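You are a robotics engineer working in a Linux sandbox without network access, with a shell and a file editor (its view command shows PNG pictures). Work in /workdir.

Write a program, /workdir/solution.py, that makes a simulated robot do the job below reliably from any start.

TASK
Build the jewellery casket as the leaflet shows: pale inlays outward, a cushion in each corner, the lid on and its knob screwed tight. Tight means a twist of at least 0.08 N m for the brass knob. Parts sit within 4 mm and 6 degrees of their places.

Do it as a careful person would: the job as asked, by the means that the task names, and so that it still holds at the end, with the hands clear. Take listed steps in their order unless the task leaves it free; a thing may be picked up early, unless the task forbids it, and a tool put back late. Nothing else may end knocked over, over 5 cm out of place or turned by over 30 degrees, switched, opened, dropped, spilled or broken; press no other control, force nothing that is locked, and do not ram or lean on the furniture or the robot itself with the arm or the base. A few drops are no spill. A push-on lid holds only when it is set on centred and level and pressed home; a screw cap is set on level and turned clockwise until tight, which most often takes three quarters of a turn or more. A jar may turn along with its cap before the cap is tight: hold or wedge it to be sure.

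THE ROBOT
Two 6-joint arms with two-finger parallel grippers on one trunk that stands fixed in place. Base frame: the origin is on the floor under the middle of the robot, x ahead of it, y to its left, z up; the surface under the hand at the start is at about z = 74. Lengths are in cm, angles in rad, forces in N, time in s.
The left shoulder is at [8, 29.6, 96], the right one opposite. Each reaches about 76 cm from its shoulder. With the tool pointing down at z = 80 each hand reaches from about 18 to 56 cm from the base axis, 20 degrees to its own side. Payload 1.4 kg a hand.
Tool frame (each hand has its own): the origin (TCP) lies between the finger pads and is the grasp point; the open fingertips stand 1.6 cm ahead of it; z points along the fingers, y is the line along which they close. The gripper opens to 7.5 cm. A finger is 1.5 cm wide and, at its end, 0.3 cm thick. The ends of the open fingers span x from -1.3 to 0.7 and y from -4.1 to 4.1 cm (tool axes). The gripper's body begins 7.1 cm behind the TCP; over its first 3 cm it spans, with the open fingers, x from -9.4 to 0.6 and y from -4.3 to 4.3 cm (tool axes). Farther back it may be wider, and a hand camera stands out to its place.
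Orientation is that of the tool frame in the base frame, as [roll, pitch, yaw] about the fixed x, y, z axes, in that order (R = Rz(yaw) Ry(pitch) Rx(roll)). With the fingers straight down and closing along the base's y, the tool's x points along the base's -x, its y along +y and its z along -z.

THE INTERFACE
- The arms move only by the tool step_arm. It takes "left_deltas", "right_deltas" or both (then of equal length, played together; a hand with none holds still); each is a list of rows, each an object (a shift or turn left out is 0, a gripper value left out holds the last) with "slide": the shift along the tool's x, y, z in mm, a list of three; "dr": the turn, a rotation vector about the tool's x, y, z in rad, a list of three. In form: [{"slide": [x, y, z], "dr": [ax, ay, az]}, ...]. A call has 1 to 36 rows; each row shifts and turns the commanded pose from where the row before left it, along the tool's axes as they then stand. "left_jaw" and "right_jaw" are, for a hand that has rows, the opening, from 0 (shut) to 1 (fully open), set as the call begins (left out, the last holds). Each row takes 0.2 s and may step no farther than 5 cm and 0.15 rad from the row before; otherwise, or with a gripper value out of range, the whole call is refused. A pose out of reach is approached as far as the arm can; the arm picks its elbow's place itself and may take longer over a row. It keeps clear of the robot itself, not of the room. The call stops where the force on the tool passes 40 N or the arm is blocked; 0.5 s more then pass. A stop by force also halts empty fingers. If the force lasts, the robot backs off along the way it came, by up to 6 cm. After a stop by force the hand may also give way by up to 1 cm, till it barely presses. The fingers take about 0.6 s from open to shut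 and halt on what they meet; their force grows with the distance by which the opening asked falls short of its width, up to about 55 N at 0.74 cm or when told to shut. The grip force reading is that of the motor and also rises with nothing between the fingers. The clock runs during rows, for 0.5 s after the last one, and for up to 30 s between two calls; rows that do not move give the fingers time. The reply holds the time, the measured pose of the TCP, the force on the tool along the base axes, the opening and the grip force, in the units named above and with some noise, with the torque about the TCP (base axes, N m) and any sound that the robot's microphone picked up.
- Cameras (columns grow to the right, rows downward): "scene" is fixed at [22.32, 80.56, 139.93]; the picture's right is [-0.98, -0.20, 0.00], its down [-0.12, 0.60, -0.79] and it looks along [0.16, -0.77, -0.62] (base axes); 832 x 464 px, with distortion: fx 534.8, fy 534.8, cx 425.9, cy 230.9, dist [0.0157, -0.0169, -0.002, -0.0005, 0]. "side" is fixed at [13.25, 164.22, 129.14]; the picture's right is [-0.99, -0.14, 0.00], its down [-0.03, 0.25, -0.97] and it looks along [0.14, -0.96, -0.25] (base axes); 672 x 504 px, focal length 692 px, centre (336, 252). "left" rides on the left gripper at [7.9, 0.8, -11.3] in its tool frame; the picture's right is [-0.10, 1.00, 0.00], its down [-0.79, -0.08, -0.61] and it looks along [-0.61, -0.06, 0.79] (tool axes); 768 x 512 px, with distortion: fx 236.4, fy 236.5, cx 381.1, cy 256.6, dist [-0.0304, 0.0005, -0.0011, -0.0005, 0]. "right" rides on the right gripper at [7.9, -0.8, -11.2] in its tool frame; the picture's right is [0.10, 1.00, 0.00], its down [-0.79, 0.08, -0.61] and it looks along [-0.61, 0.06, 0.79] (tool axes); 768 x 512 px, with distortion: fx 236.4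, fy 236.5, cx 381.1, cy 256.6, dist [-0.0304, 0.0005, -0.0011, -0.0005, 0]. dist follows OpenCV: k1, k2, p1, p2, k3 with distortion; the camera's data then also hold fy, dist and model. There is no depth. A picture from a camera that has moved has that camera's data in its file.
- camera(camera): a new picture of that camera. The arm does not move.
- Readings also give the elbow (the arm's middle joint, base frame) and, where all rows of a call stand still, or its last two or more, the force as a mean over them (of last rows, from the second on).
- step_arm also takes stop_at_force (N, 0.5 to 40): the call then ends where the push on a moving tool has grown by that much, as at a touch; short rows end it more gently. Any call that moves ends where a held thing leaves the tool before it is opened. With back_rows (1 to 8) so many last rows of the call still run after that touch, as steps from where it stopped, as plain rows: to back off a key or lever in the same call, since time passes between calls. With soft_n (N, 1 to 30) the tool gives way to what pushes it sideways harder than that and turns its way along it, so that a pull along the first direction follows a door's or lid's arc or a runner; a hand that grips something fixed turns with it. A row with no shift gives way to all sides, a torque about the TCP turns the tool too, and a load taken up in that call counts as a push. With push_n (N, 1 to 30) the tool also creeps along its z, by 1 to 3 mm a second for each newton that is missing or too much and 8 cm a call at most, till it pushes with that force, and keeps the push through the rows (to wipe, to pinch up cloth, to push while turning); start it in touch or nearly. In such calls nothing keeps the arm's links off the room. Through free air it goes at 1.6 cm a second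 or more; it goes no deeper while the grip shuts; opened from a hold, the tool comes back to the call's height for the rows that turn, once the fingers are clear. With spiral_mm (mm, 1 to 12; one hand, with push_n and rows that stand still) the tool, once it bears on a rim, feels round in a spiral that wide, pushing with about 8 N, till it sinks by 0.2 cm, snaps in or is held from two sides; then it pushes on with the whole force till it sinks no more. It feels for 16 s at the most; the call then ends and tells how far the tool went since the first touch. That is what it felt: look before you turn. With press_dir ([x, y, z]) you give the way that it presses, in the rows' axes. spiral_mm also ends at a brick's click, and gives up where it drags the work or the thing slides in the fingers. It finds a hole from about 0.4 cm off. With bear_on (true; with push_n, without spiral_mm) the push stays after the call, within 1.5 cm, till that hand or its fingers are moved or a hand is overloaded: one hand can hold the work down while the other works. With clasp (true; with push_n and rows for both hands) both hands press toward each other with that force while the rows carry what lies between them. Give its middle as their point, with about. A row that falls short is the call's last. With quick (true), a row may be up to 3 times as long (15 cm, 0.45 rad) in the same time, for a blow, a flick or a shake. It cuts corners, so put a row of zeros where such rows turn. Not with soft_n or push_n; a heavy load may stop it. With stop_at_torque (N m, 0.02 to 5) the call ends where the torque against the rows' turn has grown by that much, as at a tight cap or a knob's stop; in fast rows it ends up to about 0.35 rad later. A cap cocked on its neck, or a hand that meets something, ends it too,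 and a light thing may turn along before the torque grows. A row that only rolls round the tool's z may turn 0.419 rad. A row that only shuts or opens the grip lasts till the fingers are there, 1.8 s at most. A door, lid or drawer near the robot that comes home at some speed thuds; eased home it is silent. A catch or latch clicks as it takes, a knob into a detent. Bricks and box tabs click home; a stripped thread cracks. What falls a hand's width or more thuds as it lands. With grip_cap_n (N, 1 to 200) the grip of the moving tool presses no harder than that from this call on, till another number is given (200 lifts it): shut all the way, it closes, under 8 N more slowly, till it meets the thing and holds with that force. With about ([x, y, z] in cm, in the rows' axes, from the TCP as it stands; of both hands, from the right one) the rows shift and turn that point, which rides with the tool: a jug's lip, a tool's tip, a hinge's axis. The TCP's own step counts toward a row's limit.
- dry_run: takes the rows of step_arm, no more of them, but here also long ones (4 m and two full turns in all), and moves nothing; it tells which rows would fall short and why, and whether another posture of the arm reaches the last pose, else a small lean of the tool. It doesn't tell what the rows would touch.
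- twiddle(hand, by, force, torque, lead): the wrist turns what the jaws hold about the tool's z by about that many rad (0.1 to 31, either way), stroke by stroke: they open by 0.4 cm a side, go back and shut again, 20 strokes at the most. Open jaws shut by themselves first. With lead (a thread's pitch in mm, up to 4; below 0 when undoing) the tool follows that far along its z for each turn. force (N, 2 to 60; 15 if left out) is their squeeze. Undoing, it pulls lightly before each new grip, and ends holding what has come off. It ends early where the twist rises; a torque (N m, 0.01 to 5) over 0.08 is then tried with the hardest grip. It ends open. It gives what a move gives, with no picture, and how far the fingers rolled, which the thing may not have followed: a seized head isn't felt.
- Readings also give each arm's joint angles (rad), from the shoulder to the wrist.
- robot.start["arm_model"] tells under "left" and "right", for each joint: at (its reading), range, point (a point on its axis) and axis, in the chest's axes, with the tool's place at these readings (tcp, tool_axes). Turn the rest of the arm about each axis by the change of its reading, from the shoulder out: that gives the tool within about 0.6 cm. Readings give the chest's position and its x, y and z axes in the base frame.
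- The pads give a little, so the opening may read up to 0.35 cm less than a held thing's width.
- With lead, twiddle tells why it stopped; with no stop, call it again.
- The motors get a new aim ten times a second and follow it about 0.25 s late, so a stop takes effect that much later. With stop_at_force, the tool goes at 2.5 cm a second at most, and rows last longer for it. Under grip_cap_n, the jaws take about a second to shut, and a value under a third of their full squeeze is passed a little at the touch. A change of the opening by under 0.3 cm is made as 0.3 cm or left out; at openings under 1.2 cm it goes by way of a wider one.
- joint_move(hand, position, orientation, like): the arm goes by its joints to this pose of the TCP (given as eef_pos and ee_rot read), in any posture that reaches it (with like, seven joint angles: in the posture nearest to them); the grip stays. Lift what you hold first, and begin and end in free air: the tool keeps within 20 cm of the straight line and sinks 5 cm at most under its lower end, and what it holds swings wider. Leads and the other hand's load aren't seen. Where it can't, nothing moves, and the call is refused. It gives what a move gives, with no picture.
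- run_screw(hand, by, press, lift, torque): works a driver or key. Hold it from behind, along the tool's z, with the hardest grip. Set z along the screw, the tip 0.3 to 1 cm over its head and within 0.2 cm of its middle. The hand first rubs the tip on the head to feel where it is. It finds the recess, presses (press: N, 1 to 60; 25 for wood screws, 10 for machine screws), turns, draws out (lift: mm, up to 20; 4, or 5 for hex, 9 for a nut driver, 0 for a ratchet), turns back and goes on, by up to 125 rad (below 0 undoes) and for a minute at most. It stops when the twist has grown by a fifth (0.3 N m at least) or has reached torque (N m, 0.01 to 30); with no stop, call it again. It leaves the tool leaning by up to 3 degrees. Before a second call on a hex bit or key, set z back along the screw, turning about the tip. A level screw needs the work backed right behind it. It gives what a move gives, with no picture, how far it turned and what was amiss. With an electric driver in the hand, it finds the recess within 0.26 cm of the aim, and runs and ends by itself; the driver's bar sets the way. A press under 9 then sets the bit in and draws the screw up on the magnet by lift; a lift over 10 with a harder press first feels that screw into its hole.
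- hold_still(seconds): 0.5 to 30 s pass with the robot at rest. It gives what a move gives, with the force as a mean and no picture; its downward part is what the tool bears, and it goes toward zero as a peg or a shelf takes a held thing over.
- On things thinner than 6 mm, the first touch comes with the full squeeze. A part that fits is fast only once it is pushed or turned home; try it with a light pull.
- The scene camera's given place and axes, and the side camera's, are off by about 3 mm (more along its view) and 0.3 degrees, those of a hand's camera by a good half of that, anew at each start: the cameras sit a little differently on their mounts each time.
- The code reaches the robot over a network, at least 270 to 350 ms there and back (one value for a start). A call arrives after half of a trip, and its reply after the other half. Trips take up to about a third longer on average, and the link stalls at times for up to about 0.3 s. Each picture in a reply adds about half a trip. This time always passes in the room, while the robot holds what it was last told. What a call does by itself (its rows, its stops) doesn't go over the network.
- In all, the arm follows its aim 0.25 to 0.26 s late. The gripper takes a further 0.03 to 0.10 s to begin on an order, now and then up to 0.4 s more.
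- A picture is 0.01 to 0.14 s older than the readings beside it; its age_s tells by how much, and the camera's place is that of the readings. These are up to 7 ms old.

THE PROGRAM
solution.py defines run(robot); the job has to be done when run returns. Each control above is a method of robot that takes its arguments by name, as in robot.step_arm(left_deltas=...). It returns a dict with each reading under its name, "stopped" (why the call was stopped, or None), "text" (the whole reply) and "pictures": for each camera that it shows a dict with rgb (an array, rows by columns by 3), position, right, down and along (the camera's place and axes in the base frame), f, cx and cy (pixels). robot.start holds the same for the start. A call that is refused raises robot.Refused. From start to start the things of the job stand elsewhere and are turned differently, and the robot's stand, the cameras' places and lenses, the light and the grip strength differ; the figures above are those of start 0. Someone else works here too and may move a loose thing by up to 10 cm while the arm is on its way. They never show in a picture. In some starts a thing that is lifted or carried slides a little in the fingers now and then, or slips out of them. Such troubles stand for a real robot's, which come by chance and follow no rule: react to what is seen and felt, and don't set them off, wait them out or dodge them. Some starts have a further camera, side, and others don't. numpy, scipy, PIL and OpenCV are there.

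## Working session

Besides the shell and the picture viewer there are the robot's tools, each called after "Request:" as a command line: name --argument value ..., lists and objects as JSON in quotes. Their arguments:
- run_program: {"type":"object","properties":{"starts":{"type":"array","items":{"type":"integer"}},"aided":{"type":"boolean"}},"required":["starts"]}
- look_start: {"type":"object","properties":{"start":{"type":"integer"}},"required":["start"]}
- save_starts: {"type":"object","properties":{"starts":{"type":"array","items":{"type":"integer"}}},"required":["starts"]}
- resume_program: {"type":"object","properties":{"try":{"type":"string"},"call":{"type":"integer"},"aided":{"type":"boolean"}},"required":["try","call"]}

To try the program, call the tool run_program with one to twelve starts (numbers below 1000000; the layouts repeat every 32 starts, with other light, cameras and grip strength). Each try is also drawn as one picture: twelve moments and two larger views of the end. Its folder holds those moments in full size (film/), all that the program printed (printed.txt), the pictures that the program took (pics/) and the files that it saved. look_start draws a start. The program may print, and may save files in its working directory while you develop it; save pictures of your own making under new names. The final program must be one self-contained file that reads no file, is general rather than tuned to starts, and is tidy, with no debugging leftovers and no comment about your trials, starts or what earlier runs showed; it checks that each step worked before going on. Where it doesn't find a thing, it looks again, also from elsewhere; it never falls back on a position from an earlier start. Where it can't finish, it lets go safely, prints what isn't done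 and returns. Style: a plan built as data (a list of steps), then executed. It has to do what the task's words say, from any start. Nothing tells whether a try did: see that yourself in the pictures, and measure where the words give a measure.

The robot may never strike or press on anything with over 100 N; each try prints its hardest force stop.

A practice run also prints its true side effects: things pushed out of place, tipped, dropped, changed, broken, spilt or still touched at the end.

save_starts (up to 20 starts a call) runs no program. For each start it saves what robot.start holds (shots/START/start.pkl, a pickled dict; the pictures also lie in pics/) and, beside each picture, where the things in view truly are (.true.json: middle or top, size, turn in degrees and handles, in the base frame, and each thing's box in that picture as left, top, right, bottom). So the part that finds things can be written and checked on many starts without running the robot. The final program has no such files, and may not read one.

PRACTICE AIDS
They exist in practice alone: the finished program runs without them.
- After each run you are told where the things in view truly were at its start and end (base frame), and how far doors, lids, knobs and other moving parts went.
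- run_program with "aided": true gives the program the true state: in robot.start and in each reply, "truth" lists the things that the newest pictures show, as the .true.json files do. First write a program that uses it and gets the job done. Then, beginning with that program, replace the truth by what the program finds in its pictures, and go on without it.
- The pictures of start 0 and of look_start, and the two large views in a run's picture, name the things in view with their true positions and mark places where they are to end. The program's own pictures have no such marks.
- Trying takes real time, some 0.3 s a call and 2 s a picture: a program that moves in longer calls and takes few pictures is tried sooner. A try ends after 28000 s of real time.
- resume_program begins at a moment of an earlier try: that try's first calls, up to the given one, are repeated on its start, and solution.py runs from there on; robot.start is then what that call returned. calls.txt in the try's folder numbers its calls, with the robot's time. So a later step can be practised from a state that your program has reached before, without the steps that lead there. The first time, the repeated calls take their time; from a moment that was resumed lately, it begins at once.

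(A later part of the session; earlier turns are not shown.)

```bash
cd /workdir; ls; wc -l src/*.py
```

```text
a1.py
a2.py
a3.py
a4.py
a5.py
a6.py
a7.py
a8.py
build.py
crop.py
dev
pics
rect.py
resume.json
runs
shots
solution.py
src
start0
t1.py
t10.py
t11.py
t2.py
t3.py
t4.py
t5.py
t6.py
t7.py
t8.py
t9.py
truth.py
v
   194 src/arm.py
    42 src/devtools.py
   262 src/find.py
   102 src/geom.py
   269 src/hand.py
   211 src/job.py
    76 src/kit.py
   284 src/plan.py
    88 src/room.py
   299 src/see.py
   113 src/solid.py
   442 src/work.py
  2382 total
```

```bash
cd /workdir; cat src/work.py
```

```text
from plan import *

# ---------------------------------------------------------------- taking and placing parts

CLEARANCE = 0.055
# How far a held part may have shifted and turned in the fingers between two looks.
IN_HAND = [0.06, 0.04, 0.05, 0.006, 0.01, 0.008]
# The grip under which the fingers slip round a tight knob, and the twist that shows it to be tight (N, N m).
TWIST_GRIP, TIGHT = 16, 0.11


class Search:
    """Where a seat may truly be against where it is seen: across, along and turned, in its own frame."""

    def __init__(self, half):
        self.half = half
        spread = np.array([0.04, 0.04, min(0.025 / half[1], 0.015)])
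        self.guesses = np.random.default_rng(0).standard_t(3, (1500, 3)) * spread
        self.weight = np.ones(len(self.guesses))

    def chance(self, tried, blur):
        """For each attempt and each guess, how likely the part is to go in."""
        off = np.abs(tried[:, None] - self.guesses)
        excess = off[..., :2] + off[..., 2:] * self.half[::-1] - CLEARANCE
        return (0.5 - 0.5 * np.tanh(excess / blur)).prod(-1)

    def best(self):
        options = self.guesses[:300] * (1, 1, 0.7)
        return options[(self.chance(options, 0.04) @ self.weight).argmax()]

    def blocked(self, tried):
        self.weight *= 1 - 0.85 * self.chance(tried[None], 0.025)[0]


def fit_in_place(body, views, bodies, sigma, prior=None):
    """Fits a part that should be at rest close to a known pose; gives how well the views bear it out."""
    align(body, views, bodies, [body], sigma, (6, 3, 2), prior)
    return merit(body, views, bodies)


def hides_felt(view, body, bodies):
    """Whether the felt that lies behind a body is indeed hidden."""
    lo, hi = body.shape.bounds
    P, eye = apply(body.T, lo + (hi - lo) * grid(*[np.arange(0.15, 0.9, 0.1)] * 3)), view.T[:3, 3]
    P, others = P[view.shows(P)], [b for b in bodies if b is not body]
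    length, material, _, _ = cast(others, eye, P - eye)
    P = P[(material == FELT) & (length > 1)]
    return len(P) < 20 or view.sample(view.project(P)[None], felt_and_velvet(view))[0, :, 0].mean() < 0.55


def inspect(hand, body):
    """Looks at a part from close by, and puts its pose right."""
    world, before, view = hand.world, body.T, hand.look()
    if body.name in STREWN:
        refine(body, [view], world.bodies, span=0.45 if view.sure else 1.35)
        if body.merit < 0.1:
            body.T = before
            refine(body, [view], world.bodies, resting_poses(world.S, body), 1.35)
        there = body.merit > 0.03 or agreement(body, [view], world.bodies)[1] < 15
    else:
        sigma = [0.1, 0.1, 0.01, 0.002, 0.002 if body.shape is LID else 0.03, 0.02]
        body.merit = fit_in_place(body, [view], world.bodies, sigma)
        there = hides_felt(view, body, world.bodies)
    note('inspect', body.name, there, body.merit, body.margin, agreement(body, [view], world.bodies)[1], twist(before, body.T) * MM, body=body)  # dev
    if not there:
        world.bodies.remove(body)
        raise Trouble(f'the {body.name} is not where it was seen')
    if body.merit < 0.03:
        body.T = before
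    distance, angle = apart(before, body.T)
    if distance > 1.5 or angle > 0.3:
        raise Replan(f'the {body.name} lies otherwise than it seemed')


def fit_held(hand, sigma):
    """Looks how the held part lies in the hand; sigma is along and about the tool's axes at the pads."""
    check_grip(hand)
    body, bodies, views = hand.held, hand.world.bodies, [hand.look(), hand.overview()]
    tool, pad = views[0].tool, inv(hand.grip) @ PAD
    R, before = pad[:3, :3], body.T
    root = np.block([[R, np.cross(pad[:3, 3], R.T).T], [np.zeros((3, 3)), R]]) * sigma
    fit_in_place(body, views, bodies, root)
    near, (score, count) = body.T, agreement(body, views, bodies)
    slides = grid((-0.1, 0, 0.1), (0,), (0,)) @ tool[:3, :3].T
    slides = (slides[:, None] - np.arange(0.1, 1.3, 0.08)[:, None] * unit(Z - tool[2, 1] * tool[:3, 1])).reshape(-1, 3)
    best_fit(body, views, bodies, [before], slides, root)
    gain = agreement(body, views, bodies)[0][0] - score[0]
    note('held', score[0], count, twist(hand.grip @ pad, inv(tool) @ near @ pad) * MM, 'gain', gain, twist(near, body.T)[:3] * 10)  # dev
    if gain < 2.5 + 0.03 * count:
        body.T = near
    else: note('EVENT', 'slid', score[0], count, gain, twist(near, body.T) * MM)  # dev
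    note('heldpose', body=body)  # dev
    hand.grip = inv(tool) @ body.T
    return views


def pick(hand, body, pinch):
    """Takes a part and lifts it clear."""
    kind = KINDS[body.name]

    def goal():
        pose = skewed(body.T, pinch, body.skew)
        lean, cost = stance(hand, kind, pose, pinch, (0, 1.5), pinch[:3, 3])
        if np.isinf(cost):
            raise Unreachable(f'the {body.name} is out of reach that way')
        return leant(hand, pose, (pinch @ PAD)[:3, 3], lean) @ pinch

    hand.commands(hand.route(goal()))
    hand.rebase()
    hand.travel(hand.raised(goal()), jaw=kind.opening + 2 * abs(body.skew))
    inspect(hand, body)
    hand.go(hand.raised(goal(), apply(body.T, body.shape.P)[:, 2].max() + 0.5), step=1.2)
    inspect(hand, body)
    T = goal()
    hand.go(shifted(T, 0.2 * (body.name == 'lid') * Z), step=0.8)
    hand.nudge(T, within=0.1, landing=False)
    if body.name == 'lid' or hand.tool[2, 3] < T[2, 3] - 0.25:
        hand.swing(T[2, 3] - hand.tool[2, 3] - 0.35 * (body.name == 'lid'), np.eye(4))
        hand.relax()
    hand.look()
    pad, lean = inv(hand.tool) @ body.T @ pinch @ PAD, apart(body.T @ pinch, T)[1]
    if kind.thin and lean > 3 * DEG:
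        # A hard grip would wedge a leaning board in its slot: it is drawn out lightly first.
        hand.set_jaw(0, 3)
        outward = unit((T[:3, 2] - body.T[:3, :3] @ pinch[:3, 2]) * (1, 1, 0))
        hand.go(shifted(hand.tool, 1.8 * Z + 0.25 * outward), step=0.06, free=False)
        note('drawn', lean / DEG, hand.gap, hand.squeeze)  # dev
    hand.set_jaw(0, kind.force)
    if not kind.fits(hand.gap):
        hand.set_jaw(kind.opening)
        raise Trouble(f'the fingers did not close on the {body.name}')
    squared = frame(pad[:3, 3] * (1, 0, 1), ry(np.arctan2(pad[0, 2], pad[2, 2])))
    hand.hold(body, squared @ inv(pinch @ PAD))
    hand.go(shifted(hand.tool, 1.5 * Z), step=0.5, free=False)
    hand.rise()
    fit_held(hand, [0.1, 0.05, 0.08 + lean / 2, 0.01, 0.01, 0.015])


def aim(hand, seat, level, views):
    """The seat as the parts that take the held one at that level truly stand."""
    world, gates = hand.world, KINDS[hand.held.name].gates
    _, name, points = ([gates[0]] + [gate for gate in gates if gate[0] > level - 0.4])[-1]
    if not name:
        return seat
    points, shifts = apply(seat, np.c_[points, np.full(len(points), gates[0][0])]), []
    for point in points:
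        host = min(world.fitted(name), key=lambda b: np.linalg.norm(b.middle() - point))
        if views[0].sure:
            fit_in_place(host, views, world.bodies, [0.03, 0.03, 0.005, 0.003, 0.003, 0.1 / host.shape.bounds[1, 1] / 4], host.T)
        shifts.append(apply(host.T @ inv(host.seat), point) - point)
    arms, shifts = (points - points.mean(0)) * (1, 1, 0), np.array(shifts) * (1, 1, 0)
    turn = np.cross(arms, shifts)[:, 2].sum() / ((arms ** 2).sum() + 1e-6)
    note('aim', name, shifts[:, :2].ravel() * 10, turn / DEG)  # dev
    return twisted(seat, np.r_[shifts.mean(0), 0, 0, turn])


def height(hand, seat):
    """How far the highest end of the held part's lower edge is above the seat."""
    ends = hand.held.shape.bounds[1, 1] * np.array([-Y, Y])
    return apply(hand.tool @ hand.grip, ends)[:, 2].max() - seat[2, 3]


def check_grip(hand):
    """Makes sure that the fingers still have what they took."""
    body = hand.held
    if hand.gap < KINDS[body.name].width and not KINDS[body.name].fits(hand.gap):
        hand.held, hand.load = None, np.zeros(3)
        hand.world.bodies.remove(body)
        raise Trouble(f'the {body.name} has slipped from the fingers')


def sink(hand, seat, rider):
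    """Lowers the held part into its seat for as long as it follows; gives the height at which it stays."""
    for _ in range(8):
        level = max(height(hand, seat) - 1.4, -0.45)
        hand.go(shifted(seat, level * Z) @ inv(rider), step=0.3, free=False)
        note('sink', level, height(hand, seat), hand.force)  # dev
        if level < -0.4 or height(hand, seat) > level + 0.6:
            break
    hand.look(learn=False)
    return hand.held.T[2, 3] - seat[2, 3]


def hover(hand, seat, level, slant):
    """Brings the held part just over a level above its seat; gives the seat as it is seen from there."""
    for _ in range(2):
        J = hand.chain.jacobian(hand.q, hand.grip[:3, 3])
        hand.go(shifted(seat, level * Z + 0.6 * J[:3, 1] / J[2, 1]) @ inv(hand.grip @ slant), step=0.4)
        target = aim(hand, seat, level, fit_held(hand, IN_HAND))
        if apart(hand.held.T @ slant, shifted(target, level * Z))[0] < 1.5:
            break
    return target


def insert(hand, seat):
    """Feels the held part into its seat: sets it down where the seat most likely is, till it goes in."""
    body, kind = hand.held, KINDS[hand.held.name]
    level, half = kind.gates[0][0], body.shape.bounds[1, :2] if body.name != 'post' else np.full(2, 0.43)
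    lean, _ = stance(hand, kind, seat, inv(hand.grip), (0, level + 0.8), np.zeros(3))
    slant = inv(leant(hand, seat, np.zeros(3), lean)) @ seat
    hand.travel(shifted(seat, (level + 1.6) * Z) @ inv(hand.grip @ slant))
    fit_held(hand, IN_HAND)
    search, drift, target, misfits = Search(half), np.zeros(3), None, 0
    note('insert', body.name, 'lean', lean / DEG, 'q', hand.q)  # dev
    for attempt in range(40):
        if target is None or attempt % 6 == 0:
            target = hover(hand, seat, level, slant)
        entry, rider, wish = shifted(target, level * Z), hand.grip @ slant, search.best()
        x, y, yaw = wish - drift
        hand.nudge(entry @ frame((x, y, 0), rz(yaw)), rider, 0.03 + 0.002 * half[1], half[1])
        hand.swing(-height(hand, entry) - 0.7, rider)
        check_grip(hand)
        read = twist(np.eye(4), inv(entry) @ hand.tool @ rider)  # dev
        view = hand.look(learn=False)
        landed = twist(np.eye(4), inv(entry) @ view.tool @ rider)
        note('landed', 'wish', wish * (10, 10, 57), 'seen', landed * MM, 'read', read[:3] * 10, body=body)  # dev
        before = height(hand, entry)
        if landed[2] > -0.3:
            hand.swing(-1.5, rider)
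        given = before - height(hand, entry)
        entered = given > 0.22 or landed[2] - given < -0.3
        left = sink(hand, target, rider) if entered else level + landed[2]
        note('pushed', given * 10)  # dev
        if entered: note('sunk', attempt, left * 10, twist(np.eye(4), inv(target) @ body.T) * MM, body=body)  # dev
        if left < 0.15 or lean > 0 and left < level - 0.45:
            return left
        if abs(left - level) > 0.35:
            hand.go(shifted(hand.tool, max(level + 0.8 - left, 0.6) * Z), step=0.3, free=False)
            target, misfits = None, misfits + 1
            if misfits > 4:
                break
        search.blocked(landed[[0, 1, 5]])
        drift += (landed[[0, 1, 5]] - wish).clip(-0.15, 0.15) / min(attempt + 2, 4)
    raise Trouble(f'the {body.name} does not go in')


def lower(hand, T):
    """Brings the held part down to a pose that needs no feeling for."""
    hand.travel(shifted(T, 1.5 * Z) @ inv(hand.grip))
    fit_held(hand, IN_HAND)
    hand.go(shifted(T, 0.5 * Z) @ inv(hand.grip), step=0.4)
    hand.nudge(T, hand.grip, 0.07)
    hand.swing(-height(hand, T) - 0.1, hand.grip)


def start_thread(hand, seat):
    """Lets the held knob down over its stud and gives it a first turn."""
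    level = KINDS['knob'].gates[0][0]
    hand.travel(shifted(seat, (level + 1.6) * Z) @ inv(hand.grip))
    fit_held(hand, IN_HAND)
    for x, y in (0, 0), (0.2, 0), (-0.2, 0), (0, 0.2), (0, -0.2), (0, 0):
        target = hover(hand, seat, level, np.eye(4))
        hand.nudge(shifted(target, (x, y, level)), hand.grip, 0.05)
        hand.swing(-height(hand, target) - 0.5, hand.grip)
        hand.look(learn=False)
        note('landed', twist(target, hand.held.T) * MM, body=hand.held)  # dev
        if hand.held.T[2, 3] < target[2, 3] + level - 0.07:
            turns = [target @ frame(0.2 * Z, rz(-angle * DEG)) @ inv(hand.grip) for angle in range(5, 46, 5)]
            return hand.follow([T for T in turns if strain(hand, T) < np.inf] or turns[:1], free=False)
    raise Trouble('the knob does not go onto its stud')


def knob_height(hand, knob):
    """Looks how high the knob stands on its stud."""
    world, view = hand.world, hand.look()
    lid, = world.fitted('lid')
    lid.T = frame((*lid.T[:2, 3], lid.seat[2, 3]), rz(heading(lid.T)))
    fit_in_place(lid, [view], world.bodies, [0.2, 0.2, 0.01, 0.002, 0.002, 0.04])
    knob.T = lid.T @ frame((LID_TOP + 0.25) * Z)
    knob.merit = fit_in_place(knob, [view], world.bodies, [0.03, 0.03, 0.4, 0.01, 0.01, 0.01])
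    note('knob', (knob.T[2, 3] - lid.T[2, 3] - LID_TOP) * 10, knob.merit, 'lid', merit(lid, [view], world.bodies), twist(lid.seat, lid.T) * MM, body=knob)  # dev
    return knob.T[2, 3] - lid.T[2, 3] - LID_TOP


def best_stroke(hands, knob):
    """The hand that turns the knob most easily, its pinch, and the angles at which a stroke begins and ends."""
    world, options = hands[0].world, []
    axis, cloud = frame(knob.T[:3, 3]), world.cloud(knob.T[:3, 3], [knob], 25)
    for hand, pinch in product(hands, pinches([2.05 * Z], [0], range(0, 46, 5), (0, 0, 1.1))):
        ring = [axis @ frame(R=rz(angle * DEG)) @ pinch for angle in range(-180, 181, 15)]
        costs = [strain(hand, shifted(T, Z)) for T in ring]
        costs = [cost if cost < 20 and min(world.room(T, 2.4, 3.6, cloud)) > 0.3 else np.inf for cost, T in zip(costs, ring)]
        options += [(max(costs[k:k + n + 1]) + 12 * (1 + pinch[2, 2]) + 24 / n, hand, pinch, 15 * (k + n) - 180, 15 * k - 180)
                    for n in range(2, 9) for k in range(25 - n)]
    cost, *stroke = min(options, key=lambda option: option[0])
    if np.isinf(cost):
        raise Trouble('no hand can turn the knob')
    return stroke


def screw(hand, knob, pinch, first, last):
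    """Turns the knob clockwise, stroke by stroke, till it is down and has twice stood up to the twist."""
    lid, = hand.world.fitted('lid')

    def poses(start, end, step=4):
        axis = frame((*(lid.T[:2, 3] + lid.seat[:2, 3]) / 2, lid.seat[2, 3] + LID_TOP))
        return [axis @ frame(R=rz(angle * DEG)) @ pinch for angle in np.linspace(start, end, 2 + abs(end - start) // step)[1:]]

    note('screw', hand.side, np.arccos(-pinch[2, 2]) / DEG, first, last)  # dev
    hand.travel(shifted(poses(first, first)[0], 2.2 * Z), jaw=3.6)
    knob_height(hand, knob)
    hand.go(poses(first, first)[0], step=0.6)
    start, twists, held, down = first, [], 0, 0
    for k in range(13 * 360 // (first - last)):
        if k % 5 == 4:
            hand.rebase()
        gap = knob_height(hand, knob)
        down += (first - last) * (gap < 0.05 and knob.merit > 0.1)
        if gap < 0.16 and held > 1 or down > 900:
            return
        hand.set_jaw(0, TWIST_GRIP)
        if not KINDS['knob'].fits(hand.gap):
            raise Trouble('the fingers did not close on the knob')
        hand.follow(poses(start, last), free=False)
        twists.append(hand.reply[hand.side + '_torque'][2])
        held = held + 1 if len(twists) > 2 and twists[-1] > np.median(twists[:-1]) + TIGHT else 0
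        note('stroke', len(twists), twists[-1], held, hand.gap, hand.squeeze, (hand.command - hand.q)[5] * 1e3, hand.force)  # dev
        hand.relax()
        hand.set_jaw(3.6)
        start = last + 30 if held else first
        hand.follow(poses(last, start, 7))
    raise Trouble('the knob does not get tight')


def check_lid(hand, lid):
    """Looks whether the lid still sits well; if not, it finds how it lies and counts it as loose."""
    world, views, seat = hand.world, [hand.look(), hand.overview()], lid.seat
    starts = [shifted(seat, z * Z) @ frame(R=rz(yaw * DEG)) for z, turns in ((0, range(-6, 7, 3)), (0.5, range(-30, 10, 3)))
              for yaw in turns]
    worth = fit_in_place(lid, views, world.bodies, [0.3, 0.3, 0.1, 0.01, 0.01, 0.05])
    if worth < 0.15:
        best_fit(lid, views, world.bodies, starts, grid(*[np.arange(-2, 2.1, 0.2)] * 2, (0,)), [0.2, 0.2, 0.2, 0.03, 0.03, 0.03])
    off = twist(seat, lid.T)
    note('lid', worth, merit(lid, views, world.bodies), off * MM, body=lid)  # dev
    if np.hypot(*off[:2]) > 0.22 or abs(off[5]) > 3.5 * DEG or off[2] > 0.2:
        lid.seat = None


def settle(hand, body, target):
    """Looks where a part that was let go at a target has come to rest; tells whether it is there."""
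    world, views = hand.world, [hand.look(), hand.overview()]
    body.T = target
    worth, near = fit_in_place(body, views, world.bodies, [0.15, 0.15, 0.02, 0.005, 0.005, 0.05]), body.T
    score, count = agreement(body, views, world.bodies)
    shifts = grid(*[np.arange(-0.3, 0.31, 0.15)] * 2, np.arange(0.3, KINDS[body.name].gates[0][0] + 0.4, 0.15))
    best_fit(body, views, world.bodies, [target], shifts, [0.15, 0.15, 0.15, 0.03, 0.03, 0.05])
    gain = agreement(body, views, world.bodies)[0][0] - score[0]
    note('left', body.name, worth, count, twist(target, near) * MM, 'gain', gain, twist(target, body.T) * MM)  # dev
    if gain < 8 + 90 * max(worth, 0) or body.T[2, 3] < target[2, 3] + 0.25:
        body.T = near
    note('leftpose', body=body)  # dev
    return body.T is near


def place(move):
    """Puts the held part at its target, lets go, and checks that it stays there."""
    hand, body, target = move.hand, move.body, move.target
    kind, left = KINDS[body.name], 0
    if not move.final:
        lower(hand, shifted(target, -0.1 * Z))
    elif body.name == 'cushion':
        tool = target @ inv(hand.grip)
        lower(hand, shifted(target, (RIM_Z - 0.1 - apply(tool, hand_corners(hand.gap))[:, 2].min()) * Z))
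    elif body.name == 'knob':
        start_thread(hand, target)
    else:
        left = insert(hand, target)
    if left > 0.15:
        # The board leans in the mouth of its grooves: pushed upright between loose fingers, it slides down.
        across, sine = target[:3, 0], abs(body.T[:3, 2] @ target[:3, 0])
        way = across * ((target[:3, 3] - apply(hand.tool, PAD[:3, 3])) @ across)
        hand.let_go(kind.width + 0.45 + 1.7 * sine)
        hand.go(shifted(hand.tool, way + 0.3 * unit(way)), step=0.15)
        hand.set_jaw(kind.opening)
    else:
        hand.let_go(kind.opening - 0.7 * move.final)
    hand.rise(hand.world.ceiling() + 0.5)
    if body.name == 'knob' and move.final:
        if knob_height(hand, body) > 0.75 or body.merit < 0.05:
            raise Trouble('the knob has not stayed on its stud')
    elif not settle(hand, body, target):
        raise Trouble(f'the {body.name} has not gone all the way down')
    if move.final:
        body.seat = target


def haul(hand, T, shift):
    """Takes the mat by its holed strip at T and slides it, pulling as hard as that turns out to take."""
    world = hand.world
    hand.rebase()
    hand.travel(hand.raised(T), jaw=4.4)
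    for goal in hand.raised(T, STRIP_Z + 0.6), T:
        hand.look()
        hand.go(goal, step=0.8)
    hand.set_jaw(0)
    start = hand.tool
    try:
        for _ in range(45):
            done = (hand.tool - start)[:3, 3] * (1, 1, 0)
            step = (shift - done) * min(1, 1.5 / np.linalg.norm(shift - done))
            if (shift - done) @ unit(shift) < 0.4 or not 2.3 < hand.gap < 3.5 or np.linalg.norm(hand.load) > 30:
                break
            hand.follow(between(shifted(start, done), shifted(start, done + step), 0.3), free=False)
            hand.load = hand.load + 1.3 * (done + step - (hand.tool - start)[:3, 3]) * (1, 1, 0)
            note('hauled', twist(start, hand.tool) * MM, hand.load, hand.force, hand.gap)  # dev
    finally:
        world.move_bench(shifted(world.S, (hand.tool - start)[:3, 3] * (1, 1, 0)))
        hand.load = np.zeros(3)
        hand.relax()
        hand.set_jaw(4.4)
        hand.rise()


def track_bench(hand, pivot):
    """Looks with the fixed camera how the mat has turned about the point that it was slid by."""
    world, view = hand.world, hand.overview(aligned=False)
    guess, sigma = world.S, [0.5, 0.5, 0.001, 0.0001, 0.0001, 0.03]
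    starts = [frame(pivot, rz(angle * DEG)) @ frame(-pivot) @ guess for angle in np.arange(-15, 15.1, 1.5)]
    best_fit(world.bench, [view], [world.table, world.bench], starts, grid(*[np.arange(-1.2, 1.3, 0.3)] * 2, (0,)), sigma)
    for _ in range(2):
        world.move_bench(frame(world.bench.T[:3, 3] * (1, 1, 0), rz(heading(world.bench.T))))
        share, count = align(world.bench, [view], world.bodies, [world.bench], sigma, (3, 2))
    world.move_bench(frame(world.bench.T[:3, 3] * (1, 1, 0), rz(heading(world.bench.T))))
    note('tracked', share, count, twist(guess, world.S) * MM, 'S', world.S[:2, 3], heading(world.S) / DEG)  # dev
    if share < 0.4:
        raise Trouble('the mat is not seen where it should be')


def put_down(hand):
    """Stands the held part on bare felt, wherever the hand does so most easily."""
    body, world = hand.held, hand.world
    check_grip(hand)

    def awkwardness(T):
        tool = T @ inv(hand.grip)
        room, above = world.room(tool, hand.gap, KINDS[body.name].opening, world.cloud(T[:3, 3], [body]))
        return strain(hand, tool) + strain(hand, shifted(tool, 2 * Z)) + 30 * (room < 0.15 or above < 0.1)

    spots = free_spots(world, body, [frame(R=rz(yaw * DEG)) for yaw in range(0, 360, 45)])
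    if not spots:
        raise Trouble(f'there is no room to set the {body.name} down')
    place(Move(hand, body, 0, min(spots, key=awkwardness), False))
```

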